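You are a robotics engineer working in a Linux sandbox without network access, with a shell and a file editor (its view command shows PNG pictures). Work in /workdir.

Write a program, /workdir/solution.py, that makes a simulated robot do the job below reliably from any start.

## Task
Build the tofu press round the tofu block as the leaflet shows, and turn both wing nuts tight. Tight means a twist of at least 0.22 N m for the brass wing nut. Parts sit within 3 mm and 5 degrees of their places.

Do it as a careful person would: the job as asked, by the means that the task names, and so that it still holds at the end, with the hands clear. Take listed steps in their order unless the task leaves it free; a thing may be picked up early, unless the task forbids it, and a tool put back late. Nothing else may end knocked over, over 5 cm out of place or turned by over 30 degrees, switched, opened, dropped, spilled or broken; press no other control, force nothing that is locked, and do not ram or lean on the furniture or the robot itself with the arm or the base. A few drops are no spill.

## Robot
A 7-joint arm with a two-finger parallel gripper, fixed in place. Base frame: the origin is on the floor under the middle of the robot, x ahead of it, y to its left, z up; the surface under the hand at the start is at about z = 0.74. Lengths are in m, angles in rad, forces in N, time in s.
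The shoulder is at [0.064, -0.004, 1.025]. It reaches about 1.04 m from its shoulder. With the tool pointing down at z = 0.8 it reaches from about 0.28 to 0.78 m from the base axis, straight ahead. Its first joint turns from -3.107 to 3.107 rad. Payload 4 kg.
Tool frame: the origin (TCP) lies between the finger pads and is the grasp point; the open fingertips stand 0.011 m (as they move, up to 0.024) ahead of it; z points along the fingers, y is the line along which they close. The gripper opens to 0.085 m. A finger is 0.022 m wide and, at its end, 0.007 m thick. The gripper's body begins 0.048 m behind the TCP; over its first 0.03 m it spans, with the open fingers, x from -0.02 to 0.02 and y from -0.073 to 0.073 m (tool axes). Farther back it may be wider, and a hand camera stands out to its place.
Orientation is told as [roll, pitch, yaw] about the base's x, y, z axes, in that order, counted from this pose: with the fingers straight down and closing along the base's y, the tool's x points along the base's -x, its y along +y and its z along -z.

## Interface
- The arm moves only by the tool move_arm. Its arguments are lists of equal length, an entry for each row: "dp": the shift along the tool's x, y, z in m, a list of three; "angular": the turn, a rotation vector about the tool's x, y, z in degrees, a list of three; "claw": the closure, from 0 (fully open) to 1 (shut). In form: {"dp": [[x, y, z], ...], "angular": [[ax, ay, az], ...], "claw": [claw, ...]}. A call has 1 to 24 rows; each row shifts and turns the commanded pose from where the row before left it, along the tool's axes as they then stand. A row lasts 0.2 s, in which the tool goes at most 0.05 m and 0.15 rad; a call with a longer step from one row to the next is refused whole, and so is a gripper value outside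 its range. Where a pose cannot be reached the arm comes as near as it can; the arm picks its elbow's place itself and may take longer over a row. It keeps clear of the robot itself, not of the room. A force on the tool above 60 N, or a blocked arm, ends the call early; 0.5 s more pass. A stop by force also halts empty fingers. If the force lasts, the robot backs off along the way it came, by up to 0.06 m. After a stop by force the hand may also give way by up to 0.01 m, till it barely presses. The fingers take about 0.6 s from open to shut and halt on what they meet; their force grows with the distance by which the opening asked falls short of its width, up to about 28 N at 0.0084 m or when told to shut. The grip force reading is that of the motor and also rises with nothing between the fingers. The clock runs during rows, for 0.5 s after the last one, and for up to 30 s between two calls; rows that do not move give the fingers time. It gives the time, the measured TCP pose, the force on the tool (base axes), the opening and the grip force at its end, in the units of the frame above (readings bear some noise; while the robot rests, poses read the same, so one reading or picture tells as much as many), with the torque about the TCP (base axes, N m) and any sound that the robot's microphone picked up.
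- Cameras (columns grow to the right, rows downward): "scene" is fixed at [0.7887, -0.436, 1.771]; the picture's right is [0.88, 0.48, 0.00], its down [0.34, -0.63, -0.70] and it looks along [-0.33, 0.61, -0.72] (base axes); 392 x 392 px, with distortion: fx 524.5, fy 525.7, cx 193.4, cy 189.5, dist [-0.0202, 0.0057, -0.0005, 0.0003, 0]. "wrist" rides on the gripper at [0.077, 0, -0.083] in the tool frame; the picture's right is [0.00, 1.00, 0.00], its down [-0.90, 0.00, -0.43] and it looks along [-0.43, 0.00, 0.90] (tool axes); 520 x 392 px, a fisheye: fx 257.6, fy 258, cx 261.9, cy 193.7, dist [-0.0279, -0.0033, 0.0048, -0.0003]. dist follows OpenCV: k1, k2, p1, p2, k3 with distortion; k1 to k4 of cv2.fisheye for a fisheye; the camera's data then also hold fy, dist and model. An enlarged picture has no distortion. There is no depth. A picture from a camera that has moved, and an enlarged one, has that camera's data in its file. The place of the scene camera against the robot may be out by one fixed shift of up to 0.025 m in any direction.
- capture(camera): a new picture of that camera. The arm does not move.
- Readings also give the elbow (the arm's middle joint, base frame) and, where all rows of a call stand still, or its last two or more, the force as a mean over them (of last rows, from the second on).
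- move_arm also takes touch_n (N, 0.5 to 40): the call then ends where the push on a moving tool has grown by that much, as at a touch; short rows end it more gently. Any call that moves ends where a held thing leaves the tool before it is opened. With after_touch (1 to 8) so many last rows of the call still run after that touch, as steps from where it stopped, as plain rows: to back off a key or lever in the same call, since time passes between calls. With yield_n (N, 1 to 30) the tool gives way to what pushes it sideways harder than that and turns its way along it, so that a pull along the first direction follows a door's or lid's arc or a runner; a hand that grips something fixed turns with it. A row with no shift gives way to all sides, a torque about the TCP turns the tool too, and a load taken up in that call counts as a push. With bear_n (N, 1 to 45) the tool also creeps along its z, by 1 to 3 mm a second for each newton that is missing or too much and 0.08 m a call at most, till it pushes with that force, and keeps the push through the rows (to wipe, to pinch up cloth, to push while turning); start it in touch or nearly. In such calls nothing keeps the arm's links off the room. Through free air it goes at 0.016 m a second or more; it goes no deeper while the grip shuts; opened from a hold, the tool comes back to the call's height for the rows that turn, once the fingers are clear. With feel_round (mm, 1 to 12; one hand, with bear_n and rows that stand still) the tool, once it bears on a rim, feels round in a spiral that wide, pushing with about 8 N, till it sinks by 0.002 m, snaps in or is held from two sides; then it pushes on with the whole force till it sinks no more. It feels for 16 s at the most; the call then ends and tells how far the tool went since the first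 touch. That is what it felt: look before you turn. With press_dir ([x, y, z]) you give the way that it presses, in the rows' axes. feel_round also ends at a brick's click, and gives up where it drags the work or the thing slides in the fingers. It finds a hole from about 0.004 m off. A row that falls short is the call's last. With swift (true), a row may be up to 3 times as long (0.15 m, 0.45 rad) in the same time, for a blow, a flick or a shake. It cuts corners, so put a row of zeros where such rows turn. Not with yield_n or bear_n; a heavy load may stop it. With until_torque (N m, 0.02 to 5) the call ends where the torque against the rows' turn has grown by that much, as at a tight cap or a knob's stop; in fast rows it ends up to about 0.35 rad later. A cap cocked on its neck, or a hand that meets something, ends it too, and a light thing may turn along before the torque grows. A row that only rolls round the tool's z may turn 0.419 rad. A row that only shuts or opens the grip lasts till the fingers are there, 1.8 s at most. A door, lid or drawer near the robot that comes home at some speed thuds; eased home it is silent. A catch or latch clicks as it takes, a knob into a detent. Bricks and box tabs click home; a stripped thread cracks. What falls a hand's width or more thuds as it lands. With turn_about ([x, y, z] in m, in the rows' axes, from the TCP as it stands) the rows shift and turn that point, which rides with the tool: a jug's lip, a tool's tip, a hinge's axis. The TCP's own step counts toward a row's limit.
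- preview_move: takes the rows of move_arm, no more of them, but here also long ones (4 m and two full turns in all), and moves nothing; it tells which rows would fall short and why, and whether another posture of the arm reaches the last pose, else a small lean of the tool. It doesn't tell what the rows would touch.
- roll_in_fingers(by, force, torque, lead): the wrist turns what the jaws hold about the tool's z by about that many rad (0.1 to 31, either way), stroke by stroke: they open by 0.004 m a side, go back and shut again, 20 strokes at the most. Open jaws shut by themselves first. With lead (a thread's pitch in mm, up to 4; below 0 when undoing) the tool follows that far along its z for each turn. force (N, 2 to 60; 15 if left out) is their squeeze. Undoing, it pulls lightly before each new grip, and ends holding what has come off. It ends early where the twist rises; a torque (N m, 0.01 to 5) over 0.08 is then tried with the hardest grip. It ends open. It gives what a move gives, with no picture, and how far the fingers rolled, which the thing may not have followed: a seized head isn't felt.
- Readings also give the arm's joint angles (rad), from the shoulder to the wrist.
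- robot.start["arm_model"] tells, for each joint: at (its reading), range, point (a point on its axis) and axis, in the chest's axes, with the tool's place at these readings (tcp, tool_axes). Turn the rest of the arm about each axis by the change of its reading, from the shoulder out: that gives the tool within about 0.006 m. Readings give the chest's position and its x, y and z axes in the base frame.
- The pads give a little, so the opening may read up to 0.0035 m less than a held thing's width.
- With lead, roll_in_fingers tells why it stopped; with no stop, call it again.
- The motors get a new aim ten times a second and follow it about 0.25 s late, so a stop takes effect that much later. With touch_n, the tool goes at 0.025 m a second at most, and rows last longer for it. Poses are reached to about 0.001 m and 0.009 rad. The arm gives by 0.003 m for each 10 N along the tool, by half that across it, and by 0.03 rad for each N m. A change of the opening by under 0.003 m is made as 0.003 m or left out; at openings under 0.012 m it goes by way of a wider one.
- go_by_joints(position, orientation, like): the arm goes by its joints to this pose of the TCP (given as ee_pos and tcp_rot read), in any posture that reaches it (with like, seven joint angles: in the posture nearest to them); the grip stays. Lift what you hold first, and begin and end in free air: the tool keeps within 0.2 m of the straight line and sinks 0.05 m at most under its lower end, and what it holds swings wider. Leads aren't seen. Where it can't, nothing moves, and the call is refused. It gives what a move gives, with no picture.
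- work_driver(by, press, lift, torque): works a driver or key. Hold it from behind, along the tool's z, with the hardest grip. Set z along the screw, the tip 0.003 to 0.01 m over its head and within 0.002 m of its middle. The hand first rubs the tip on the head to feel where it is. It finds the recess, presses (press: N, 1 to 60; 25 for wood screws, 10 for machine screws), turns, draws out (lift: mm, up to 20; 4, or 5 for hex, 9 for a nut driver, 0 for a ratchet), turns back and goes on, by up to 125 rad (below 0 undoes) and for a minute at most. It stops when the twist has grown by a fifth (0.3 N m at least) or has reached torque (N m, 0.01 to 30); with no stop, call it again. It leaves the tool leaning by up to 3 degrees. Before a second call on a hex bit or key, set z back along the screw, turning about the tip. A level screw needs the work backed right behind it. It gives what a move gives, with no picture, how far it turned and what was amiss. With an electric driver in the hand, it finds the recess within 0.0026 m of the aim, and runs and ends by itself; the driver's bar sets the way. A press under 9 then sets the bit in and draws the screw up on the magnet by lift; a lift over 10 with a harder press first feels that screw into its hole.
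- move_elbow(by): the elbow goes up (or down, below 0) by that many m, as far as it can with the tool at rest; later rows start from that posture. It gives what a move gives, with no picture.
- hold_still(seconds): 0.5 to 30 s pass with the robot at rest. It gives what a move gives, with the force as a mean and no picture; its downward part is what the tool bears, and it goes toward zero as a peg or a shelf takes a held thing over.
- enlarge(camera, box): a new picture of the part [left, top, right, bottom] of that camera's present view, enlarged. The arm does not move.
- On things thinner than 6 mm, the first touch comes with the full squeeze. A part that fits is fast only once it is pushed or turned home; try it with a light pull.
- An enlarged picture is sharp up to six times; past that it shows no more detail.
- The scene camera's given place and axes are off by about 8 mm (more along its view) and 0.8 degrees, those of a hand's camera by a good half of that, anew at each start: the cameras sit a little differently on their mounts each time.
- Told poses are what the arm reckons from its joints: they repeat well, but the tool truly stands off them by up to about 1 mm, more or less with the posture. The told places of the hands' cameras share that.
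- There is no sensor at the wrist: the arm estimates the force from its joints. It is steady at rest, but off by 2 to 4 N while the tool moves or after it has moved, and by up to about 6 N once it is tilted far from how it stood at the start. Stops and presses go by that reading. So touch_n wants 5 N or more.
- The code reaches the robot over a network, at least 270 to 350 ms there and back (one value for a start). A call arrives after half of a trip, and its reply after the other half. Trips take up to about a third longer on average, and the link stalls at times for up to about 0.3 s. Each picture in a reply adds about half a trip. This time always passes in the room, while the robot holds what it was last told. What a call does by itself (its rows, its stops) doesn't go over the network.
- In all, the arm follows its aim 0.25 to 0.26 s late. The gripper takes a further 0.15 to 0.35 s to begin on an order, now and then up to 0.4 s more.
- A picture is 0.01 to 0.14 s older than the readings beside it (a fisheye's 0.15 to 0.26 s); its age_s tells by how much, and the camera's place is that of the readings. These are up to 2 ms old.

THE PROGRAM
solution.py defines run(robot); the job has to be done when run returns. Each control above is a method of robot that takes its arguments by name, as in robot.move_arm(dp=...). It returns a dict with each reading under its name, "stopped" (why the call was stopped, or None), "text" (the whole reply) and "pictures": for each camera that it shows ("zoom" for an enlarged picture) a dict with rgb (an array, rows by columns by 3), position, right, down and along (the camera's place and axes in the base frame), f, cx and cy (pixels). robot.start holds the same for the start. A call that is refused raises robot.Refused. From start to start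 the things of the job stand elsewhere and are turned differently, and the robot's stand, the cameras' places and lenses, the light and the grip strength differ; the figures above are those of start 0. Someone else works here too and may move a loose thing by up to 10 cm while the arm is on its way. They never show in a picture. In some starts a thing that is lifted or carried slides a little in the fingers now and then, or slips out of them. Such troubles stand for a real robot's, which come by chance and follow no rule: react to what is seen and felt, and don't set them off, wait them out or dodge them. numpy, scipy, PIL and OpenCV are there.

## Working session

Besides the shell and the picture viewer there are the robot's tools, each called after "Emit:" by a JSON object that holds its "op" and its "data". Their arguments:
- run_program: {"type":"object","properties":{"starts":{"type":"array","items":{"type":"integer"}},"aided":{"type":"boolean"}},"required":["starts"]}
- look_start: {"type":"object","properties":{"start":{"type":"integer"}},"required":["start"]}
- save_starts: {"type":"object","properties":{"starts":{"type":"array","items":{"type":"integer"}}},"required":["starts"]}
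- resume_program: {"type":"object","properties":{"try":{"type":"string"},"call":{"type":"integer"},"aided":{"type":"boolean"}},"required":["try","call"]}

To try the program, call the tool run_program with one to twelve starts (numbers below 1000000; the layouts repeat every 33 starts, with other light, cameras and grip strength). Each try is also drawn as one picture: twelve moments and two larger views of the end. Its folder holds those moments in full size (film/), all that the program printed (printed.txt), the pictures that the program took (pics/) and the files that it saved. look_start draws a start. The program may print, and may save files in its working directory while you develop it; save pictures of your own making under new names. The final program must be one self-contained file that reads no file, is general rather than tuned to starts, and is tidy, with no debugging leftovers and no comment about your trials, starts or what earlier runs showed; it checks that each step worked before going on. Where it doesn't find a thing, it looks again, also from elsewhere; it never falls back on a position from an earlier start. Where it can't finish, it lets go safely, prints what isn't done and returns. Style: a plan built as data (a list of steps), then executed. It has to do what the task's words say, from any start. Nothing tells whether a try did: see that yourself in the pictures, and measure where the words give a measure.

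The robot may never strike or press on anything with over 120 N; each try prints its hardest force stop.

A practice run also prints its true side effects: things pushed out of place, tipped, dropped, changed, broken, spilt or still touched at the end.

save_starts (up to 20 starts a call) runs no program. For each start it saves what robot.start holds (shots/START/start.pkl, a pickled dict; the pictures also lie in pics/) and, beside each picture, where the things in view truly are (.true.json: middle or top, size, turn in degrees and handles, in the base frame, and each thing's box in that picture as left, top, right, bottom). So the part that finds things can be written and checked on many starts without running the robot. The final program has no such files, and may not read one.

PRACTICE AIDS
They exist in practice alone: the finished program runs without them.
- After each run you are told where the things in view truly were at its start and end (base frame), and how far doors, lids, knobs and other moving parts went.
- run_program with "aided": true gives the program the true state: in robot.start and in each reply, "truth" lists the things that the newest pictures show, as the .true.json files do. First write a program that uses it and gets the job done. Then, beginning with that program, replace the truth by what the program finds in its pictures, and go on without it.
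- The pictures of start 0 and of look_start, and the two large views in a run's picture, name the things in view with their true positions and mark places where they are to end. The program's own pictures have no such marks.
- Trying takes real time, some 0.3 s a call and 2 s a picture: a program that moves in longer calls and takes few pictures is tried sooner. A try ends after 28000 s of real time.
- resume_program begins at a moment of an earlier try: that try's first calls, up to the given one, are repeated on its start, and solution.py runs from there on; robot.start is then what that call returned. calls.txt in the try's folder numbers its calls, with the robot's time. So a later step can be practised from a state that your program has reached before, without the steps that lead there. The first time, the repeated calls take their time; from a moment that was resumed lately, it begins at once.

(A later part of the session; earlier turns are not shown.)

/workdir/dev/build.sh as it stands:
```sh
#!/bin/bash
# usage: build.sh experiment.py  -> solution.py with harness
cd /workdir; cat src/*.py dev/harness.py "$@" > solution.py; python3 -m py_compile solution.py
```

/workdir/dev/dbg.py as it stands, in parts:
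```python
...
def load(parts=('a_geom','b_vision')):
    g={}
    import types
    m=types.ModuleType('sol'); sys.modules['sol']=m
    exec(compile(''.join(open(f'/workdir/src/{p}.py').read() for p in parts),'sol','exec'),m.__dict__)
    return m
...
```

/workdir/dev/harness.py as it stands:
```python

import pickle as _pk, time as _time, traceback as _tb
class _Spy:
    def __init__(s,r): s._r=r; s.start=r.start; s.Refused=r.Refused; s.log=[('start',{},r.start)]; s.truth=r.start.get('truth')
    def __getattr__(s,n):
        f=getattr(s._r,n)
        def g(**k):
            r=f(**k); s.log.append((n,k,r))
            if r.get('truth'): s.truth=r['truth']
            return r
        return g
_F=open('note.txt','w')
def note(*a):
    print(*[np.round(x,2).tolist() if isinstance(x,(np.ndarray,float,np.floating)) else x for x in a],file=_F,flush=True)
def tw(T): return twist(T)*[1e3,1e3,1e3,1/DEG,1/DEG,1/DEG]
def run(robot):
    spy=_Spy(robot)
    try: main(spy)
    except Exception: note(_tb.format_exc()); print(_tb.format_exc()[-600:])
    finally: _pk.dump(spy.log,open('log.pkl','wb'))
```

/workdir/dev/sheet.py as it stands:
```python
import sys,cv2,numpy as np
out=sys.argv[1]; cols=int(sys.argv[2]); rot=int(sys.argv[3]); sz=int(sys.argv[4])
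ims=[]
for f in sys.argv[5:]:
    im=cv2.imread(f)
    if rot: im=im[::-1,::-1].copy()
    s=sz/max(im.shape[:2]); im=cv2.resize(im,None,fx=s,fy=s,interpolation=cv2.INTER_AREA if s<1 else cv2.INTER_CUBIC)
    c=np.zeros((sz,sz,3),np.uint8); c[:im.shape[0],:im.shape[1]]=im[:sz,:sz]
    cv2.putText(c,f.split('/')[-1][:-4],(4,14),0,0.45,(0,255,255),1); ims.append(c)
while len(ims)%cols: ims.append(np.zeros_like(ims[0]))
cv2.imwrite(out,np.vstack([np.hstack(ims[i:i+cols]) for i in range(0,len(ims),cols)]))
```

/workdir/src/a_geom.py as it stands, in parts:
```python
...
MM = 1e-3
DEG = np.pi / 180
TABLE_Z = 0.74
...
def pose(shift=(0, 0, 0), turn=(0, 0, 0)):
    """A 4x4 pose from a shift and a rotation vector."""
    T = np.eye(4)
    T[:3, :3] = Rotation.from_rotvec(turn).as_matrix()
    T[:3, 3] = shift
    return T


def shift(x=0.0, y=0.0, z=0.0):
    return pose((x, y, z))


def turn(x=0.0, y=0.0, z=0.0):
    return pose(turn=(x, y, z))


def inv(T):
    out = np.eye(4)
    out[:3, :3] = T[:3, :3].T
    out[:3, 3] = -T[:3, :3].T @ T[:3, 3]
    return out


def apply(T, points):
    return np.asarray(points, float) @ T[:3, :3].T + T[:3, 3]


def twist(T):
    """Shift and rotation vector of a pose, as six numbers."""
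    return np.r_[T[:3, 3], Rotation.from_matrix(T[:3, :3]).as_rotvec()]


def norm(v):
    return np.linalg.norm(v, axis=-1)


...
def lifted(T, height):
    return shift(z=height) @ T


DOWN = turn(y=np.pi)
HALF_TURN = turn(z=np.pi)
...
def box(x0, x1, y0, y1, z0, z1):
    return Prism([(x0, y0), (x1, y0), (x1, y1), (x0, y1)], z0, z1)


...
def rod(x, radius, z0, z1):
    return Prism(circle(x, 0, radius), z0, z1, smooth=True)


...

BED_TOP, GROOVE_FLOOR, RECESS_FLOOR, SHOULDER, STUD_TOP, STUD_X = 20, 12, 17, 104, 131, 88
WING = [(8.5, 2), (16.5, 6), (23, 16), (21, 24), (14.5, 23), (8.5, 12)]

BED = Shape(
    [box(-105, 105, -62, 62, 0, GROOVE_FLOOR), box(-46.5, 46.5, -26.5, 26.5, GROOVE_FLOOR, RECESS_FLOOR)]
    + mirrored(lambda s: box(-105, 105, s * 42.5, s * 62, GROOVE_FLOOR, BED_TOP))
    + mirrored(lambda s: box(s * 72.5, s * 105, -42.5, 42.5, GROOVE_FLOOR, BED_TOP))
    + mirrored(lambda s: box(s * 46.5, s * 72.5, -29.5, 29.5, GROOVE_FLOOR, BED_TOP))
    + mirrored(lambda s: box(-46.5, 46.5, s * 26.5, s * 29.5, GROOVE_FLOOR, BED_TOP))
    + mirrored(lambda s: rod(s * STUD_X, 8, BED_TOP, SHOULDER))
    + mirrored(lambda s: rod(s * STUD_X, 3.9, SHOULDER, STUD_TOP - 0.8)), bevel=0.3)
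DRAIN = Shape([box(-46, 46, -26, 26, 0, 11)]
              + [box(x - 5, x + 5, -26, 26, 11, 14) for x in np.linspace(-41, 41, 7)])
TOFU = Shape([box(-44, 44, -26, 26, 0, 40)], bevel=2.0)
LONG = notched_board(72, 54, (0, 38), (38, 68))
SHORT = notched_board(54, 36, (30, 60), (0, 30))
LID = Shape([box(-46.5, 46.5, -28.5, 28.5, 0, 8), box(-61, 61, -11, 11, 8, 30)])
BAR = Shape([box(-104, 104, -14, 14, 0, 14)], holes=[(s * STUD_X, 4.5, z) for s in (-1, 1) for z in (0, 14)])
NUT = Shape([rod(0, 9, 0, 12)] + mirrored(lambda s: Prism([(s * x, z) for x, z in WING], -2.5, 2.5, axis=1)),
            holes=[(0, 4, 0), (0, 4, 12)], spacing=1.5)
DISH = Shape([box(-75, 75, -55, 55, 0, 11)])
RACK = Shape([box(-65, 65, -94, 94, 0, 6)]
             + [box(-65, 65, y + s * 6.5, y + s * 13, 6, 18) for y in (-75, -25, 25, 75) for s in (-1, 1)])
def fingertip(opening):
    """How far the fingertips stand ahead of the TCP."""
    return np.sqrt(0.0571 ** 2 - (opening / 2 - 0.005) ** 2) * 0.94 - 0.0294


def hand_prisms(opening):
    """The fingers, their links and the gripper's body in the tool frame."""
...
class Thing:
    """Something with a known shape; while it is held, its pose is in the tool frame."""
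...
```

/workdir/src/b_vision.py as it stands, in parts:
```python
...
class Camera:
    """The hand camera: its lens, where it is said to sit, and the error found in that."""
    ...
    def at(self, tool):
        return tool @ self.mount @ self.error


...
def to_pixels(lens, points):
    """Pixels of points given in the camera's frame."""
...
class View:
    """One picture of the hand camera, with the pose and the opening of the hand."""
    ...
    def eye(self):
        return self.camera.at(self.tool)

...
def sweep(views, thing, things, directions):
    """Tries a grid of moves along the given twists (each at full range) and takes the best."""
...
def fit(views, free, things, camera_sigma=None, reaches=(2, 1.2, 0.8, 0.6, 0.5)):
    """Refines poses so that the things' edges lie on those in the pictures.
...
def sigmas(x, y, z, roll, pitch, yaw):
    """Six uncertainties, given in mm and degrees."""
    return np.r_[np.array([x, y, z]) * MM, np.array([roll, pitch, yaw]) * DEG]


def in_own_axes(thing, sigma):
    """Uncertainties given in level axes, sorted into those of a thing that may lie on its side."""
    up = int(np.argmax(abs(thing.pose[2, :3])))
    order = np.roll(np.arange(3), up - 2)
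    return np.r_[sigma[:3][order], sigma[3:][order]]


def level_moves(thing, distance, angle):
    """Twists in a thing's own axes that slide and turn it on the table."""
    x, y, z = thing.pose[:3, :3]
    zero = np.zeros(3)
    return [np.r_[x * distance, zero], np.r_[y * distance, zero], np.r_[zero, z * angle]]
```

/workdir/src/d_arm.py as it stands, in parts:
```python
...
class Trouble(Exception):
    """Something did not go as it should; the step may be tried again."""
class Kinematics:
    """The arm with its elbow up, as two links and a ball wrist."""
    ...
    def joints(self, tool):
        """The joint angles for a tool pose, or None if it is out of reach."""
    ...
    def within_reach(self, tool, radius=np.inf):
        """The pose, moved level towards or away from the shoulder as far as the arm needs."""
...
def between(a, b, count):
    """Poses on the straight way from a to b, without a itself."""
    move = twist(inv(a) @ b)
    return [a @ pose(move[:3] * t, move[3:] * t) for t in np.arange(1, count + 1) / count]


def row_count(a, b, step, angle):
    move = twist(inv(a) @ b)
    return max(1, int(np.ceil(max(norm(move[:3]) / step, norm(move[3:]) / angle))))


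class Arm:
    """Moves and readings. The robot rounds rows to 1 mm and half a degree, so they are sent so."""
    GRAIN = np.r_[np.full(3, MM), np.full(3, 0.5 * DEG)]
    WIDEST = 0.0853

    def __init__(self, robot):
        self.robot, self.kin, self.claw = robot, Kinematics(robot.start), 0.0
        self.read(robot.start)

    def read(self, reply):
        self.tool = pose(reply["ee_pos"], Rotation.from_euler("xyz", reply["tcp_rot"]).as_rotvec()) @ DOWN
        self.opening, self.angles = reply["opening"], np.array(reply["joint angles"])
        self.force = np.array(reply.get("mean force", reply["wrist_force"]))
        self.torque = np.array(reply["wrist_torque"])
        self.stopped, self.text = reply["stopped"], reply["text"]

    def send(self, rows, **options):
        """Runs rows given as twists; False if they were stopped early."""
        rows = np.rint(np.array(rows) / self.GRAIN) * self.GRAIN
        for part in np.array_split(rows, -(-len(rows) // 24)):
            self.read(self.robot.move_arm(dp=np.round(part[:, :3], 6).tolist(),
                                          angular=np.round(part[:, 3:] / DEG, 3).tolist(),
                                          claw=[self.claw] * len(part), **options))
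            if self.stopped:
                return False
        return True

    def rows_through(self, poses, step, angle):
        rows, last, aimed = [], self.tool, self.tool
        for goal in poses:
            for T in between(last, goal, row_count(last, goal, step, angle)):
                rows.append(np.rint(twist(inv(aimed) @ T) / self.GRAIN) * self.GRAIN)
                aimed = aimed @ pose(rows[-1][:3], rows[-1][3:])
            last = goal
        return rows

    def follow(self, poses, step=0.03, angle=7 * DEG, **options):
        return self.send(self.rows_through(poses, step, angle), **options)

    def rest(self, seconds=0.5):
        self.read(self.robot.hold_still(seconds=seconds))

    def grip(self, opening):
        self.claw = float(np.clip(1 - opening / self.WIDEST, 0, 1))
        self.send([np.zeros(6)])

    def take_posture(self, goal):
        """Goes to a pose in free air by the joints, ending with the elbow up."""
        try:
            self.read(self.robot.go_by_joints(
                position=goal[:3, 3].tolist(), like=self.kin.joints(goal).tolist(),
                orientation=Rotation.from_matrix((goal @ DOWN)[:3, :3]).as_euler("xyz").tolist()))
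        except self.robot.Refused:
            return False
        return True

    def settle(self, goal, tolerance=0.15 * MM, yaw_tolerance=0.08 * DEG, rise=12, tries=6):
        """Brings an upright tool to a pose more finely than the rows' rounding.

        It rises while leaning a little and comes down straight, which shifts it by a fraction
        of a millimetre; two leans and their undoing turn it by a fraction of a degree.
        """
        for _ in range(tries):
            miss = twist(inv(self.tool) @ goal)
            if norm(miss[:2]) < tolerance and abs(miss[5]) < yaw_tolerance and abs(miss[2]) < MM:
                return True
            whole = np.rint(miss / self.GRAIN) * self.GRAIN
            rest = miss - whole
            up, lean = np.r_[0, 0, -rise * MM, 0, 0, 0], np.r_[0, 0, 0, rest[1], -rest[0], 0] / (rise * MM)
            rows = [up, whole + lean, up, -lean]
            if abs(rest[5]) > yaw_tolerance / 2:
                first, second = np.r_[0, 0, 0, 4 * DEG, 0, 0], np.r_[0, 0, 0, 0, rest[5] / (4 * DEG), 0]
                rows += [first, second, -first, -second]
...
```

View /workdir/out/a.png

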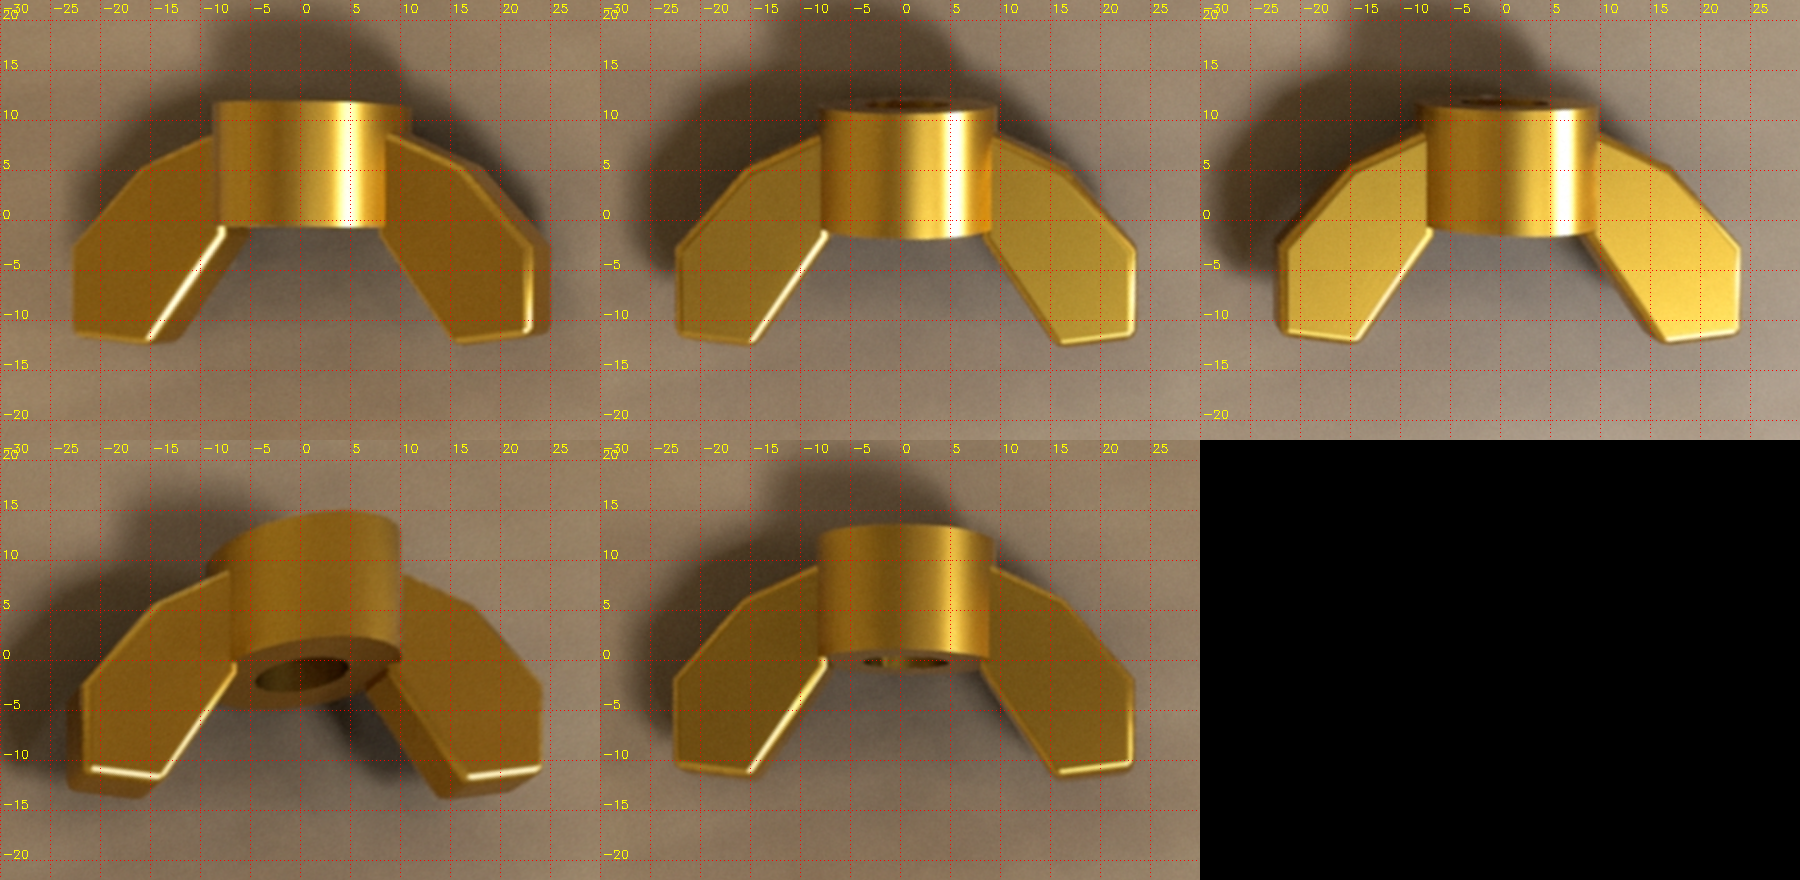

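```bash
cd /workdir && python3 - <<'EOF'
import re
s=open('src/a_geom.py').read()
s=s.replace("= 20, 12, 17, 104, 131, 88","= 22, 14, 20, 104, 130.5, 88")
s=s.replace("WING = [(8.5, 2), (16.5, 6), (23, 16), (21, 24), (14.5, 23), (8.5, 12)]","WING = [(8, 2.8), (15.7, 6.3), (23, 14.3), (23, 23), (15, 24), (8, 13)]")
s=s.replace("rod(s * STUD_X, 8, BED_TOP","rod(s * STUD_X, 7.3, BED_TOP").replace("rod(s * STUD_X, 3.9, SHOULDER, STUD_TOP - 0.8)), bevel=0.3)","rod(s * STUD_X, 4, SHOULDER, STUD_TOP - 0.6)), bevel=0.8)")
s=s.replace("[box(-46, 46, -26, 26, 0, 11)]","[box(-46, 46, -26, 26, 0, 12)]").replace("[box(x - 5, x + 5, -26, 26, 11, 14) for x in np.linspace(-41, 41, 7)])","[box(x - 5.2, x + 5.2, -26, 26, 12, 14) for x in np.linspace(-40.8, 40.8, 7)], bevel=0.8)")
s=s.replace("rod(0, 9, 0, 12)","rod(0, 9, 0, 12.5)").replace("(0, 4, 0), (0, 4, 12)","(0, 4.3, 0), (0, 4.3, 12.5)")
open('src/a_geom.py','w').write(s)
s=open('src/d_arm.py').read()
s=s[:s.index("class Arm:")]+'''class Arm:
    """Moves and readings. The robot rounds rows to 1 mm and half a degree, so they are sent so."""
    GRAIN = np.r_[np.full(3, MM), np.full(3, 0.5 * DEG)]
    WIDEST = 0.0853
    STILL = np.zeros(6)

    def __init__(self, robot):
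        self.robot, self.kin, self.claw = robot, Kinematics(robot.start), 0.0
        self.read(robot.start)
        self.aim = self.tool

    def read(self, reply):
        self.tool = pose(reply["ee_pos"], Rotation.from_euler("xyz", reply["tcp_rot"]).as_rotvec()) @ DOWN
        self.opening, self.angles = reply["opening"], np.array(reply["joint angles"])
        self.force = np.array(reply.get("mean force", reply["wrist_force"]))
        self.torque = np.array(reply["wrist_torque"])
        self.stopped, self.text = reply["stopped"], reply["text"]

    def send(self, rows, **options):
        """Runs rows given as twists; False if they were stopped early."""
        rows = np.rint(np.array(rows) / self.GRAIN) * self.GRAIN
        for part in np.array_split(rows, -(-len(rows) // 24)):
            self.read(self.robot.move_arm(dp=np.round(part[:, :3], 6).tolist(),
                                          angular=np.round(part[:, 3:] / DEG, 3).tolist(),
                                          claw=[self.claw] * len(part), **options))
            if self.stopped:
                self.aim = self.tool
                return False
            for row in part:
                self.aim = self.aim @ pose(row[:3], row[3:])
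        return True

    def rows_through(self, poses, step, angle):
        rows, last, aimed = [], self.aim, self.aim
        for goal in poses:
            for T in between(last, goal, row_count(last, goal, step, angle)):
                rows.append(np.rint(twist(inv(aimed) @ T) / self.GRAIN) * self.GRAIN)
                aimed = aimed @ pose(rows[-1][:3], rows[-1][3:])
            last = goal
        return rows

    def follow(self, poses, step=0.03, angle=7 * DEG, touching=False, **options):
        """Goes through poses. Unless the tool is touching something, it starts from its reading."""
        if not touching:
            self.aim = self.tool
        return self.send(self.rows_through(poses, step, angle) + [self.STILL] * 2, **options)

    def rest(self, seconds=0.5):
        self.read(self.robot.hold_still(seconds=seconds))

    def grip(self, opening):
        self.claw = float(np.clip(1 - opening / self.WIDEST, 0, 1))
        self.send([self.STILL])

    def take_posture(self, goal):
        """Goes to a pose in free air by the joints, ending with the elbow up."""
        try:
            self.read(self.robot.go_by_joints(
                position=goal[:3, 3].tolist(), like=self.kin.joints(goal).tolist(),
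                orientation=Rotation.from_matrix((goal @ DOWN)[:3, :3]).as_euler("xyz").tolist()))
        except self.robot.Refused:
            return False
        self.aim = self.tool
        return True
'''
open('src/d_arm.py','w').write(s)
EOF
cat > dev/x2.py <<'EOF'

def main(robot):
    arm=Arm(robot); kin=arm.kin
    g=pose([0.45,0.0,0.95])@turn(z=-2.5)@DOWN
    note(arm.take_posture(g)); arm.rest(1)
    def raw(dp,an,**o):
        a=arm.tool; arm.read(robot.move_arm(dp=(np.array(dp)*MM).tolist(),angular=np.array(an,float).tolist(),claw=[0]*len(dp),**o)); return tw(inv(a)@arm.tool)
    Z=[0,0,0]
    for d in (0.02,0.04,0.06,0.08,0.1,0.14):
        note('about',d,round(d*8.727,2),raw([Z,Z,Z],[[.5,0,0],Z,Z],turn_about=[0,0,d]),raw([Z,Z,Z],[[-.5,0,0],Z,Z]))
    for o in ({},{'touch_n':20},{'swift':True},{'yield_n':20},{'until_torque':3}):
        note(o,[np.round(raw([[0,.3,0],Z,Z],[[0,0,.2],Z,Z],**o)[[1,5]],2).tolist() for i in range(5)])
    rng=np.random.default_rng(1)
    for i in range(40):
        r=rng.integers(-1,2,6)*(rng.random(6)<.6)*np.array([1,1,1,.5,.5,.5])
        m=raw([r[:3],Z,Z],[r[3:],Z,Z]); note(r,m-r)
    a=arm.tool; arm.rest(2); note('rest',tw(inv(a)@arm.tool))
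EOF
dev/build.sh dev/x2.py
```

```text
(no output)
```

Emit:
{"op": "run_program", "data": {"starts": [2], "aided": true}}

```text
start 2: the program ran to its end; ended at 117 s after 80 calls; force stops 0; side effects: none; picture: runs/011_start2/film.png
truly, at the start (base frame, m): steel press bed middle [0.417, 0.099, 0.805], turned 116.0 degrees; slatted drain board middle [0.601, 0.104, 0.747], turned -107.0 degrees; firm tofu block middle [0.411, -0.133, 0.765], turned -120.0 degrees; long side board middle [0.57, 0.385, 0.78], turned -124.0 degrees; long side board middle [0.612, 0.357, 0.78], turned -124.0 degrees; short end board middle [0.487, 0.441, 0.776], turned -124.0 degrees; short end board middle [0.529, 0.413, 0.776], turned -124.0 degrees; press lid middle [0.357, -0.296, 0.755], turned -29.0 degrees; dark cross bar middle [0.591, -0.147, 0.747], turned 80.0 degrees; brass wing nut middle [0.348, 0.27, 0.749], turned -104.0 degrees; brass wing nut middle [0.301, 0.436, 0.749], turned 60.0 degrees; blue tofu dish middle [0.411, -0.133, 0.745], turned -117.0 degrees; leaflet middle [0.794, 0.058, 0.873], turned -91.0 degrees; board rack middle [0.549, 0.399, 0.749], turned -124.0 degrees
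truly, at the end (base frame, m): steel press bed middle [0.417, 0.099, 0.805], turned 116.0 degrees; slatted drain board middle [0.601, 0.104, 0.747], turned -107.0 degrees; firm tofu block middle [0.411, -0.133, 0.765], turned -120.0 degrees; long side board middle [0.57, 0.385, 0.78], turned -124.0 degrees; long side board middle [0.612, 0.357, 0.78], turned -124.0 degrees; short end board middle [0.487, 0.441, 0.776], turned -124.0 degrees; short end board middle [0.529, 0.413, 0.776], turned -124.0 degrees; press lid middle [0.357, -0.296, 0.755], turned -29.0 degrees; dark cross bar middle [0.591, -0.147, 0.747], turned 80.0 degrees; brass wing nut middle [0.348, 0.27, 0.749], turned -104.0 degrees; brass wing nut middle [0.301, 0.436, 0.749], turned 60.0 degrees; blue tofu dish middle [0.411, -0.133, 0.745], turned -117.0 degrees; leaflet middle [0.794, 0.058, 0.873], turned -91.0 degrees
```

```bash
cd /workdir && cat $(ls -d runs/* | tail -1)/note.txt
```

```text
True
about 0.02 0.17 [-0.42, 0.06, 1.1, 0.52, -0.0, 0.0] [0.06, -0.08, -0.2, -0.52, 0.0, -0.0]
about 0.04 0.35 [0.14, 0.98, -0.1, 0.52, -0.0, 0.0] [-0.02, -0.14, -0.2, -0.52, 0.0, -0.0]
about 0.06 0.52 [0.08, 0.06, 0.1, 0.52, -0.0, 0.0] [-0.08, -0.06, -0.1, -0.52, 0.06, -0.0]
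about 0.08 0.7 [-0.04, 0.72, 0.0, 0.57, -0.06, 0.0] [-0.08, -0.06, -0.2, -0.57, 0.11, -0.0]
about 0.1 0.87 [0.1, 1.2, 0.3, 0.57, -0.06, -0.06] [0.06, -0.08, -0.2, -0.57, 0.06, 0.06]
about 0.14 1.22 [0.08, 1.06, 0.2, 0.57, 0.0, -0.0] [0.06, -0.08, -0.2, -0.57, -0.0, 0.0]
{} [[0.0, 0.52], [0.96, 0.0], [-0.0, 0.0], [0.0, 0.46], [1.14, 0.0]]
{'touch_n': 20} [[-0.08, 0.52], [0.0, 0.0], [0.36, 0.52], [-0.0, 0.0], [0.86, 0.0]]
{'swift': True} [[0.0, 0.52], [0.0, 0.0], [1.03, 0.46], [-0.14, 0.0], [0.0, 0.0]]
{'yield_n': 20} [[1.0, 0.52], [0.0, 0.0], [0.0, 0.52], [1.22, 0.0], [0.0, 0.0]]
{'until_torque': 3} [[0.0, 0.46], [0.0, 0.0], [1.02, 0.4], [0.0, 0.0], [0.0, 0.52]]
[0.0, 0.0, 1.0, 0.0, -0.5, -0.5] [-0.23, 0.56, 0.5, -0.0, -0.02, -0.02]
[-1.0, 0.0, 1.0, 0.5, 0.5, 0.0] [-0.04, 0.17, -0.19, -0.04, 0.02, -0.0]
[1.0, -1.0, 0.0, 0.0, 0.0, 0.5] [0.07, -0.33, 0.11, 0.06, 0.0, 0.02]
[1.0, -1.0, 0.0, 0.0, 0.0, 0.0] [0.01, -0.26, -0.29, 0.0, 0.0, 0.0]
[0.0, 0.0, 0.0, 0.0, 0.5, 0.0] [-0.14, 0.03, -0.0, 0.11, 0.02, -0.01]
[0.0, 0.0, 0.0, 0.0, 0.5, 0.0] [-0.08, -0.05, -0.1, 0.0, 0.02, -0.01]
[0.0, 0.0, 0.0, -0.5, -0.5, 0.0] [0.14, -0.03, 0.1, -0.02, -0.02, 0.0]
[-1.0, 0.0, 0.0, 0.0, 0.5, -0.5] [-0.32, 0.24, -0.11, 0.01, -0.04, -0.02]
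[0.0, 0.0, 0.0, 0.0, 0.0, 0.0] [-0.0, 0.0, 0.1, 0.0, 0.0, 0.0]
[0.0, -1.0, 0.0, 0.5, 0.5, -0.5] [-0.03, -0.08, -0.1, 0.02, 0.01, 0.15]
[-1.0, 1.0, 1.0, -0.5, 0.0, 0.0] [0.04, 0.09, 0.46, -0.01, -0.0, -0.17]
[0.0, 0.0, 0.0, 0.0, -0.5, 0.0] [0.14, -0.03, 0.0, -0.0, 0.04, 0.06]
[1.0, 1.0, 0.0, 0.0, -0.5, -0.5] [0.02, 0.01, -0.18, 0.01, -0.02, -0.01]
[-1.0, 0.0, 0.0, 0.0, 0.0, 0.0] [-0.03, -0.07, -0.21, 0.0, 0.0, 0.0]
[-1.0, -1.0, -1.0, 0.0, 0.0, 0.0] [0.03, 0.12, 0.29, 0.0, 0.0, 0.0]
[0.0, 1.0, 1.0, 0.0, 0.0, 0.5] [-0.12, -0.11, 0.5, -0.0, 0.0, -0.04]
[0.0, 0.0, -1.0, 0.0, 0.5, -0.5] [-0.23, 0.2, -0.5, 0.01, 0.07, 0.04]
[0.0, 1.0, 1.0, 0.0, 0.5, 0.0] [0.24, -0.11, 0.1, -0.0, 0.02, -0.0]
[-1.0, 0.0, 0.0, 0.5, 0.0, 0.0] [0.14, 0.04, -0.12, 0.02, -0.11, 0.0]
[1.0, 0.0, 1.0, 0.0, 0.0, 0.0] [-0.06, 0.17, 0.12, 0.0, 0.0, 0.0]
[0.0, 1.0, 1.0, 0.0, 0.5, 0.0] [-0.49, -0.1, -0.02, -0.06, 0.02, -0.01]
[-1.0, 0.0, -1.0, 0.5, 0.5, 0.0] [0.24, 0.3, -0.23, 0.02, 0.02, -0.01]
[1.0, 0.0, 0.0, 0.0, 0.0, 0.0] [0.04, -0.51, 0.26, 0.0, 0.0, 0.0]
[-1.0, 0.0, 0.0, 0.0, 0.5, 0.0] [0.12, 0.25, -0.24, 0.11, 0.02, 0.1]
[0.0, -1.0, 0.0, -0.5, 0.0, 0.5] [-0.48, -0.48, 0.41, -0.32, -0.05, -0.16]
[1.0, 1.0, 1.0, -0.5, 0.0, 0.0] [1.03, 0.22, -0.1, 0.04, 0.11, -0.0]
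[0.0, 0.0, -1.0, 0.5, 0.0, 0.5] [0.02, 0.09, -0.3, 0.22, 0.0, 0.01]
[1.0, 0.0, 0.0, 0.0, 0.0, -0.5] [0.08, -0.03, 0.06, 0.02, -0.12, 0.04]
[-1.0, 0.0, 1.0, 0.5, -0.5, -0.5] [-0.14, 0.03, 0.14, -0.07, 0.03, -0.01]
[0.0, 1.0, -1.0, 0.0, 0.0, -0.5] [0.06, 0.06, -0.02, 0.02, -0.01, -0.02]
[0.0, -1.0, -1.0, 0.0, 0.0, 0.0] [-0.08, 0.28, -0.29, 0.0, 0.0, 0.0]
[0.0, 0.0, 1.0, 0.0, 0.0, 0.0] [0.25, -0.25, 0.32, 0.0, 0.0, 0.0]
[-1.0, 1.0, 0.0, 0.0, 0.0, -0.5] [-0.58, 0.11, -0.09, 0.02, -0.01, 0.04]
[1.0, 1.0, 0.0, -0.5, 0.0, -0.5] [0.03, -0.19, -0.17, 0.06, -0.01, -0.02]
[0.0, 1.0, -1.0, 0.0, 0.5, 0.5] [0.08, -0.01, 0.19, -0.02, 0.08, -0.05]
[1.0, 1.0, 0.0, 0.0, 0.0, 0.0] [-0.23, 0.0, -0.07, -0.0, -0.11, 0.06]
[-1.0, 0.0, 0.0, -0.5, -0.5, 0.0] [0.09, 0.1, -0.15, -0.01, 0.16, -0.11]
[0.0, -1.0, 0.0, 0.0, 0.0, 0.0] [0.19, -0.19, 0.21, 0.0, 0.0, 0.0]
[0.0, -1.0, 1.0, -0.5, 0.0, 0.0] [-0.11, -0.14, -0.2, -0.02, -0.06, -0.0]
[1.0, 1.0, -1.0, 0.0, 0.5, -0.5] [-0.02, 0.12, -0.05, 0.03, 0.02, -0.01]
rest [0.0, 0.0, 0.0, 0.0, 0.0, 0.0]
```

```bash
cd /workdir && cat > src/e_bench.py <<'EOF'


# ---------------------------------------------------------------- looking and moving among the things

CLEAR_Z = TABLE_Z + 0.155
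LOOSE = sigmas(5, 5, 0.2, 0.1, 0.1, 5)
IN_HAND = sigmas(3, 0.3, 3, 0.4, 5, 0.3)


def grasp(width, tips, lean=0.0, frame=np.eye(4)):
    """The tool's pose on a part: fingertips at `tips` (mm), closing along the y of `frame`."""
    return shift(*np.array(tips) * MM) @ frame @ turn(y=lean) @ DOWN @ shift(z=-fingertip(width))


class Bench:
    """The robot at its table, and what it knows of the things there."""

    def __init__(self, robot):
        self.robot, self.arm = robot, Arm(robot)
        self.kin = self.arm.kin
        self.camera = Camera(robot.start["pictures"]["wrist"], self.arm.tool)
        self.things, self.load = [], None

    def where(self, thing, tool=None):
        return (self.arm.tool if tool is None else tool) @ thing.pose if thing.held else thing.pose

    def outline(self, *things):
        return np.vstack([apply(self.where(t), t.shape.corners) for t in things])

    def wide_view(self):
        return View(self.robot.capture(camera="wrist")["pictures"]["wrist"], self.camera, self.arm.opening)

    def close_view(self, points, margin=8):
        """An enlarged picture of the part of the view that holds these points."""
        lens = self.camera.lens
        size = np.array(lens["rgb"].shape[1::-1])
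        pixels = np.clip(to_pixels(lens, apply(inv(self.camera.at(self.arm.tool)), points)), 0, size)
        half = np.clip(np.ptp(pixels, axis=0).max() / 2 + margin, 44, size.min() / 2)
        middle = np.clip((pixels.min(0) + pixels.max(0)) / 2, half, size - half)
        reply = self.robot.enlarge(camera="wrist", box=[int(v) for v in np.r_[middle - half, middle + half]])
        return View(reply["pictures"]["zoom"], self.camera, self.arm.opening)

    def lowest(self, tool):
        points = [prism.corners for prism in hand_prisms(self.arm.opening)]
        if self.load:
            points.append(apply(self.load.pose, self.load.shape.corners))
        return apply(tool, np.vstack(points))[:, 2].min()

    def aloft(self, tool, radius=np.inf):
        return self.kin.within_reach(lifted(tool, max(0, CLEAR_Z - self.lowest(tool))), radius)

    def move(self, *poses, **options):
        if not self.arm.follow(poses, **options):
            raise Trouble("the arm was stopped: " + self.arm.stopped)

    def travel(self, goal):
        """Rises above everything, swings round by the joints and comes down to the goal."""
        start, end = self.aloft(self.arm.tool), self.aloft(goal)
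        first, last = self.kin.joints(start), self.kin.joints(end)
        if last is None:
            raise Trouble("a pose is out of reach")
        way = [start]
        if first is not None:
            count = int(np.ceil(max(abs(last - first).max() / 0.12, norm(end[:3, 3] - start[:3, 3]) / 0.03)))
            way += [self.aloft(self.kin.tool(first + (last - first) * t), 0.58 + 0.2 * abs(2 * t - 1) ** 3)
                    for t in np.arange(1, count) / count] + [end]
        self.move(*way, step=0.04)
        if abs(self.arm.angles - last).max() > 0.3 and not self.arm.take_posture(end):
            self.move(end)
        self.move(self.kin.within_reach(goal))
EOF
cat > dev/aid.py <<'EOF'

_SH={'steel press bed':BED,'slatted drain board':DRAIN,'firm tofu block':TOFU,'long side board':LONG,'short end board':SHORT,'press lid':LID,'dark cross bar':BAR,'brass wing nut':NUT,'board rack':RACK,'blue tofu dish':DISH}
def truth_things(robot):
    out=[]
    for t in robot.truth:
        if t['name'] in _SH:
            sh=_SH[t['name']]; R=turn(z=t['yaw']*DEG)@turn(x=t.get('tilt',0)*DEG)
            out.append(Thing(t['name'],sh,shift(*t['centre'])@R@shift(*-sh.middle)))
            if sh is not NUT: out[-1].pose[2,3]=t['foot_top_z'][0]
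    return out
def tr(robot,*names):
    for t in robot.truth:
        if any(n in t['name'] for n in names): note('   truth',t['name'],t['centre'],t['yaw'],t.get('tilt'))
def view_pose(b,c,d,yaw,tilt):
    R=turn(z=yaw)@turn(y=tilt)@DOWN; e=R@b.camera.mount
    R[:3,3]=c-d*e[:3,2]-e[:3,3]; return R
def aided_setup(robot):
    b=Bench(robot); b.things=truth_things(robot); bed=[t for t in b.things if t.shape is BED][0]
    c=bed.pose[:3,3]; az=np.arctan2(c[1],c[0]-.06); V=[]
    for rel,d,tilt in ((-2.6,.33,0),(-1.3,.3,.3),(0,.42,.1),(1.3,.3,0),(2.6,.33,.3)):
        g=view_pose(b,c,d,az+np.pi+rel,tilt); g=b.aloft(g)
        b.travel(g); V.append(b.close_view(b.outline(bed),20))
    for re in ((8,6,4,3),(4,3,2,1.5,1),(2,1.2,.8,.6,.5)):
        q=fit(V,{t:sigmas(1,1,.2,.1,.1,1) for t in b.things if t.shape not in (RACK,DISH)},b.things,sigmas(5,5,5,.5,.5,.5),re)
    note('cam',twist(b.camera.error)*1000,tw(bed.pose))
    return b,bed
def of(b,shape): return [t for t in b.things if t.shape is shape]
def simple_pick(b,part,G,width,opening,close=0.0):
    arm=b.arm
    arm.grip(opening); b.travel(part.pose@G@shift(z=-.06))
    v=b.close_view(b.outline(part)); sweep([v],part,b.things,level_moves(part,4*MM,2*DEG))
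    q=fit([v],{part:in_own_axes(part,LOOSE)},b.things); note('pick',part.name,tw(part.pose),np.array(q[part]))
    b.move(part.pose@G@shift(z=-.02)); b.move(part.pose@G,step=.004,touch_n=10); b.move(part.pose@G)
    arm.grip(close); note(' grip',arm.opening*1000,tw(inv(part.pose@G)@arm.tool),arm.force,arm.stopped)
    part.pose=inv(arm.tool)@part.pose; part.held=True; b.load=part
    b.move(lifted(arm.tool,.03),step=.01)
def let_go(b,opening):
    p=b.load; p.pose=b.where(p); p.held=False; b.load=None; b.arm.grip(opening)
def both(b,bed,tag=''):
    p=b.load; v=b.close_view(b.outline(bed,p)); p0,b0=p.pose.copy(),bed.pose.copy()
    q=fit([v],{bed:sigmas(2,2,.5,.1,.1,1),p:IN_HAND},b.things,reaches=(3,2,1.2,.8,.6,.5))
    note(' look',tag,'bed',tw(inv(b0)@bed.pose),np.array(q[bed]),'part',tw(inv(p0)@p.pose),np.array(q[p])); return v
EOF
cat > dev/x3.py <<'EOF'

def main(robot):
    b,bed=aided_setup(robot); arm=b.arm
    part=of(b,LONG)[0]
    opts=[grasp(.012,(0,0,61.5),0,F) for F in (np.eye(4),HALF_TURN)]
    G=min(opts,key=lambda G:abs(b.kin.joints(part.pose@G)[6]) if b.kin.joints(part.pose@G) is not None else 9)
    simple_pick(b,part,G,.012,.03)
    ts=[bed.pose@shift(0,.036,.022)@F for F in (np.eye(4),HALF_TURN)]
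    k=int(np.argmin([abs(b.kin.joints(t@G)[6]) if b.kin.joints(t@G) is not None else 9 for t in ts])); P=shift(0,.036,.022)@(np.eye(4),HALF_TURN)[k]
    def tool(off): return bed.pose@off@P@inv(part.pose)
    def rel(): return tw(inv(bed.pose@shift(0,.036,.022))@b.where(part)@(np.eye(4),HALF_TURN)[k])
    b.travel(tool(shift(z=.06))); both(b,bed)
    b.move(tool(shift(z=.004))); both(b,bed); note(tw(part.pose))
    for y in (0,1,2,-1,-2,0):
        for depth in (3,):
            for i in range(2): b.move(tool(shift(0,y*MM,.002)),step=.002)
            r0=rel(); f0=arm.force
            ok=arm.send([np.r_[0,0,MM,0,0,0]]*(2+depth)+[arm.STILL]*3)
            note('try',y,r0,'->',rel(),arm.force-f0,arm.stopped)
            ok=arm.send([np.r_[0,0,MM,0,0,0]]*3+[arm.STILL]*3)
            note('   more',rel(),arm.force-f0,arm.stopped)
            both(b,bed)
            if y==0 and rel()[2]<-3:
                for ax in (1,0):
                  for s in (1,1,1,-1,-1,-1,-1,-1,-1,1,1,1):
                    row=np.zeros(6); row[ax]=s*MM; arm.send([row]+[arm.STILL]*3); note('     side',ax,s,rel(),arm.force-f0)
            arm.send([np.r_[0,0,-2*MM,0,0,0]]*5+[arm.STILL]*2)
    tr(robot,'bed','long')
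EOF
dev/build.sh dev/aid.py dev/x3.py
```

```text
(no output)
```

Emit:
{"op": "run_program", "data": {"starts": [2], "aided": true}}

```text
start 2: the program ran to its end; ended at 147 s after 71 calls; force stops 0; side effects: tp side0 is still touched; picture: runs/012_start2/film.png
truly, at the start (base frame, m): steel press bed middle [0.417, 0.099, 0.805], turned 116.0 degrees; slatted drain board middle [0.601, 0.104, 0.747], turned -107.0 degrees; firm tofu block middle [0.411, -0.133, 0.765], turned -120.0 degrees; long side board middle [0.57, 0.385, 0.78], turned -124.0 degrees; long side board middle [0.612, 0.357, 0.78], turned -124.0 degrees; short end board middle [0.487, 0.441, 0.776], turned -124.0 degrees; short end board middle [0.529, 0.413, 0.776], turned -124.0 degrees; press lid middle [0.357, -0.296, 0.755], turned -29.0 degrees; dark cross bar middle [0.591, -0.147, 0.747], turned 80.0 degrees; brass wing nut middle [0.348, 0.27, 0.749], turned -104.0 degrees; brass wing nut middle [0.301, 0.436, 0.749], turned 60.0 degrees; blue tofu dish middle [0.411, -0.133, 0.745], turned -117.0 degrees; leaflet middle [0.794, 0.058, 0.873], turned -91.0 degrees; board rack middle [0.549, 0.399, 0.749], turned -124.0 degrees
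truly, at the end (base frame, m): steel press bed middle [0.417, 0.099, 0.805], turned 116.0 degrees; slatted drain board middle [0.601, 0.104, 0.747], turned -107.0 degrees; firm tofu block middle [0.411, -0.133, 0.765], turned -120.0 degrees; long side board middle [0.383, 0.083, 0.801], turned 116.0 degrees; long side board middle [0.612, 0.357, 0.78], turned -124.0 degrees; short end board middle [0.487, 0.441, 0.776], turned -124.0 degrees; short end board middle [0.529, 0.413, 0.776], turned -124.0 degrees; press lid middle [0.357, -0.296, 0.755], turned -29.0 degrees; dark cross bar middle [0.591, -0.147, 0.747], turned 80.0 degrees; brass wing nut middle [0.348, 0.27, 0.749], turned -104.0 degrees; brass wing nut middle [0.301, 0.436, 0.749], turned 60.0 degrees; blue tofu dish middle [0.411, -0.133, 0.745], turned -117.0 degrees; board rack middle [0.549, 0.399, 0.749], turned -124.0 degrees; leaflet middle [0.794, 0.058, 0.873], turned -91.0 degrees
```

```bash
cd /workdir && cat $(ls -d runs/* | tail -1)/note.txt
```

```text
cam [-1.57, -2.91, 6.36, -4.21, 7.13, 4.14] [416.39, 98.78, 740.62, 0.08, 0.26, 115.91]
pick long side board [570.08, 385.18, 745.99, 0.02, 0.05, -124.08] [0.96, 0.33]
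 grip 12.0 [-0.45, -0.64, -0.24, -0.15, -0.15, 0.13] [-0.3, 0.35, -0.74] None
 look  bed [-0.53, -0.25, 0.89, -0.05, -0.04, -0.24] [0.88, 0.85] part [-0.58, -0.0, 0.8, 0.29, -0.34, -0.16] [0.77, 0.28]
 look  bed [0.07, 0.17, 0.31, 0.01, 0.04, 0.11] [0.9, 0.82] part [-1.58, -0.11, 1.44, 0.08, 0.88, 0.07] [0.7, 0.31]
[2.85, 0.3, 83.77, -0.07, -179.32, 0.35]
try 0 [-0.05, -0.39, 2.26, -0.25, 0.04, 0.17] -> [0.37, -0.98, -0.95, -0.25, -0.36, 0.17] [-0.13, -1.91, 4.75] None
   more [0.1, -1.38, -2.15, -0.36, -0.47, 0.06] [0.23, -3.96, 8.44] None
 look  bed [0.22, 0.1, -0.25, 0.02, 0.04, 0.03] [0.92, 0.84] part [0.63, 0.05, 0.35, 0.04, -0.51, -0.04] [0.73, 0.29]
try 1 [-0.29, 1.18, 1.76, 0.17, 0.07, 0.1] -> [-0.42, 0.5, 0.58, 0.17, 0.47, 0.21] [-0.73, 1.55, 8.94] None
   more [-0.3, 0.05, 0.47, 0.17, 0.24, 0.15] [-0.93, 0.97, 14.25] None
 look  bed [-0.47, -0.43, 0.08, 0.03, 0.05, 0.01] [0.95, 0.89] part [-1.11, 0.07, 0.3, 0.1, 0.81, -0.05] [0.74, 0.31]
try 2 [-0.07, 1.67, 1.73, 0.01, 0.26, 0.04] -> [-0.39, -0.03, 0.54, -0.1, 0.43, 0.09] [-1.48, 0.37, 6.93] None
   more [-0.13, -1.18, 0.34, -0.16, 0.2, 0.09] [-1.52, 0.38, 13.39] None
 look  bed [-0.16, 0.27, 0.09, 0.02, 0.05, -0.04] [0.93, 0.84] part [-0.57, -0.02, 0.04, 0.03, 0.57, -0.01] [0.74, 0.31]
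try -1 [0.64, -0.72, 2.03, 0.14, -0.26, 0.08] -> [0.8, -1.08, 0.35, 0.19, 0.26, 0.08] [-0.05, 1.74, 6.5] None
   more [1.08, -1.61, 0.34, 0.14, -0.09, -0.03] [-0.83, 1.58, 14.28] None
 look  bed [0.21, 0.17, 0.01, 0.02, -0.0, 0.01] [0.93, 0.84] part [1.53, 0.03, -1.43, 0.02, -0.5, -0.04] [0.76, 0.31]
try -2 [-1.34, -1.58, 1.39, 0.07, 0.22, 0.03] -> [-0.99, -2.26, -1.42, 0.02, -0.13, 0.14] [0.41, -0.66, 4.04] None
   more [-0.94, -3.36, -6.4, -0.39, 0.22, 0.02] [2.56, 0.96, 0.33] None
 look  bed [-0.01, -0.11, 0.01, 0.02, 0.02, -0.01] [0.93, 0.81] part [-0.2, 0.0, 0.59, 0.05, 0.1, 0.05] [0.76, 0.3]
try 0 [0.68, -0.01, 1.74, 0.16, -0.16, 0.09] -> [0.31, -0.38, -0.35, 0.16, 0.12, 0.09] [-0.6, 1.49, 5.02] None
   more [0.4, -0.78, -0.45, 0.16, 0.01, 0.09] [-0.51, 1.41, 12.61] None
 look  bed [0.04, 0.11, 0.1, 0.02, -0.01, -0.0] [0.93, 0.84] part [0.82, 0.04, -0.91, 0.0, -0.23, -0.04] [0.78, 0.31]
   truth steel press bed [0.417, 0.099, 0.805] 116.0 0
   truth long side board [0.383, 0.083, 0.801] 116.0 2
   truth long side board [0.612, 0.357, 0.78] -124.0 0
```

```bash
cd /workdir && R=$(ls -d runs/* | tail -1); ls $R $R/pics | head -60; python3 dev/sheet.py out/a.png 4 0 480 $(ls $R/pics/*zoom*.png | sed -n '6,13p')
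```

```text
runs/012_start2:
calls.txt
film
film.png
log.pkl
note.txt
pics
printed.txt
solution.py

runs/012_start2/pics:
000_scene.json
000_scene.png
000_wrist.json
000_wrist.png
005_zoom.json
005_zoom.png
009_zoom.json
009_zoom.png
014_zoom.json
014_zoom.png
018_zoom.json
018_zoom.png
023_zoom.json
023_zoom.png
030_zoom.json
030_zoom.png
044_zoom.json
044_zoom.png
046_zoom.json
046_zoom.png
053_zoom.json
053_zoom.png
060_zoom.json
060_zoom.png
068_zoom.json
068_zoom.png
075_zoom.json
075_zoom.png
082_zoom.json
082_zoom.png
090_zoom.json
090_zoom.png
```

View /workdir/out/a.png

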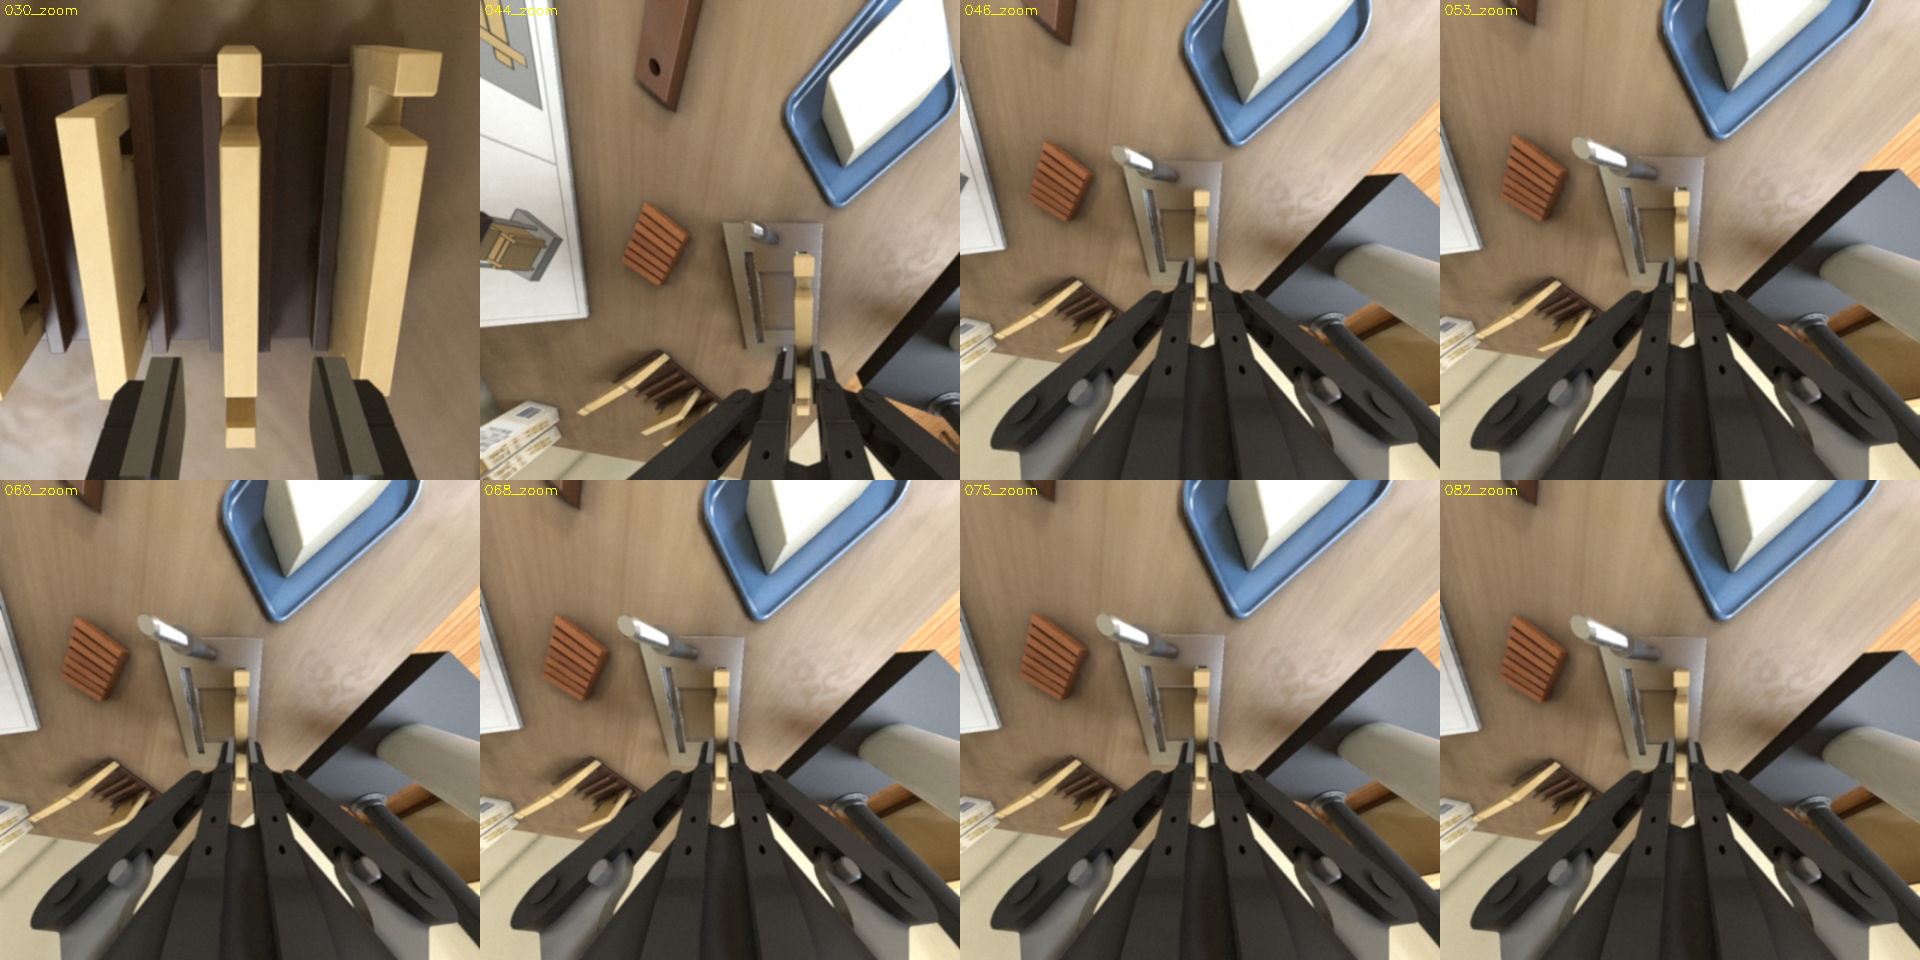

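```bash
cd /workdir && cat > dev/x2.py <<'EOF'

def main(robot):
    arm=Arm(robot); kin=arm.kin
    for xy in ((0.38,0.08),(0.62,0.1)):
        g=pose([*xy,0.96])@turn(z=-2.5)@DOWN
        note(arm.take_posture(g)); arm.follow([lifted(g,-.03)]); a=arm.tool; az=np.arctan2(xy[1],xy[0]-.06); aim0=arm.aim=arm.tool
        def show(tag):
            d=(arm.tool[:3,3]-arm.aim[:3,3])@turn(z=az)[:3,:3]*1000; note(tag,'rad,tan,z err',d,tw(inv(arm.aim)@arm.tool)[3:],arm.force)
        for dz,n,rep in ((1,1,4),(1,5,1),(-1,1,4),(-2,5,1),(1,1,4),(1,5,1),(-2,5,1),(2,5,1),(-5,2,1),(5,2,1),(1,3,1),(1,3,1)):
            for i in range(rep):
                arm.send([np.r_[0,0,dz*MM,0,0,0]]*n+[arm.STILL]*2); show((dz,n))
        arm.rest(3); show('rest')
EOF
dev/build.sh dev/x2.py
```

```text
(no output)
```

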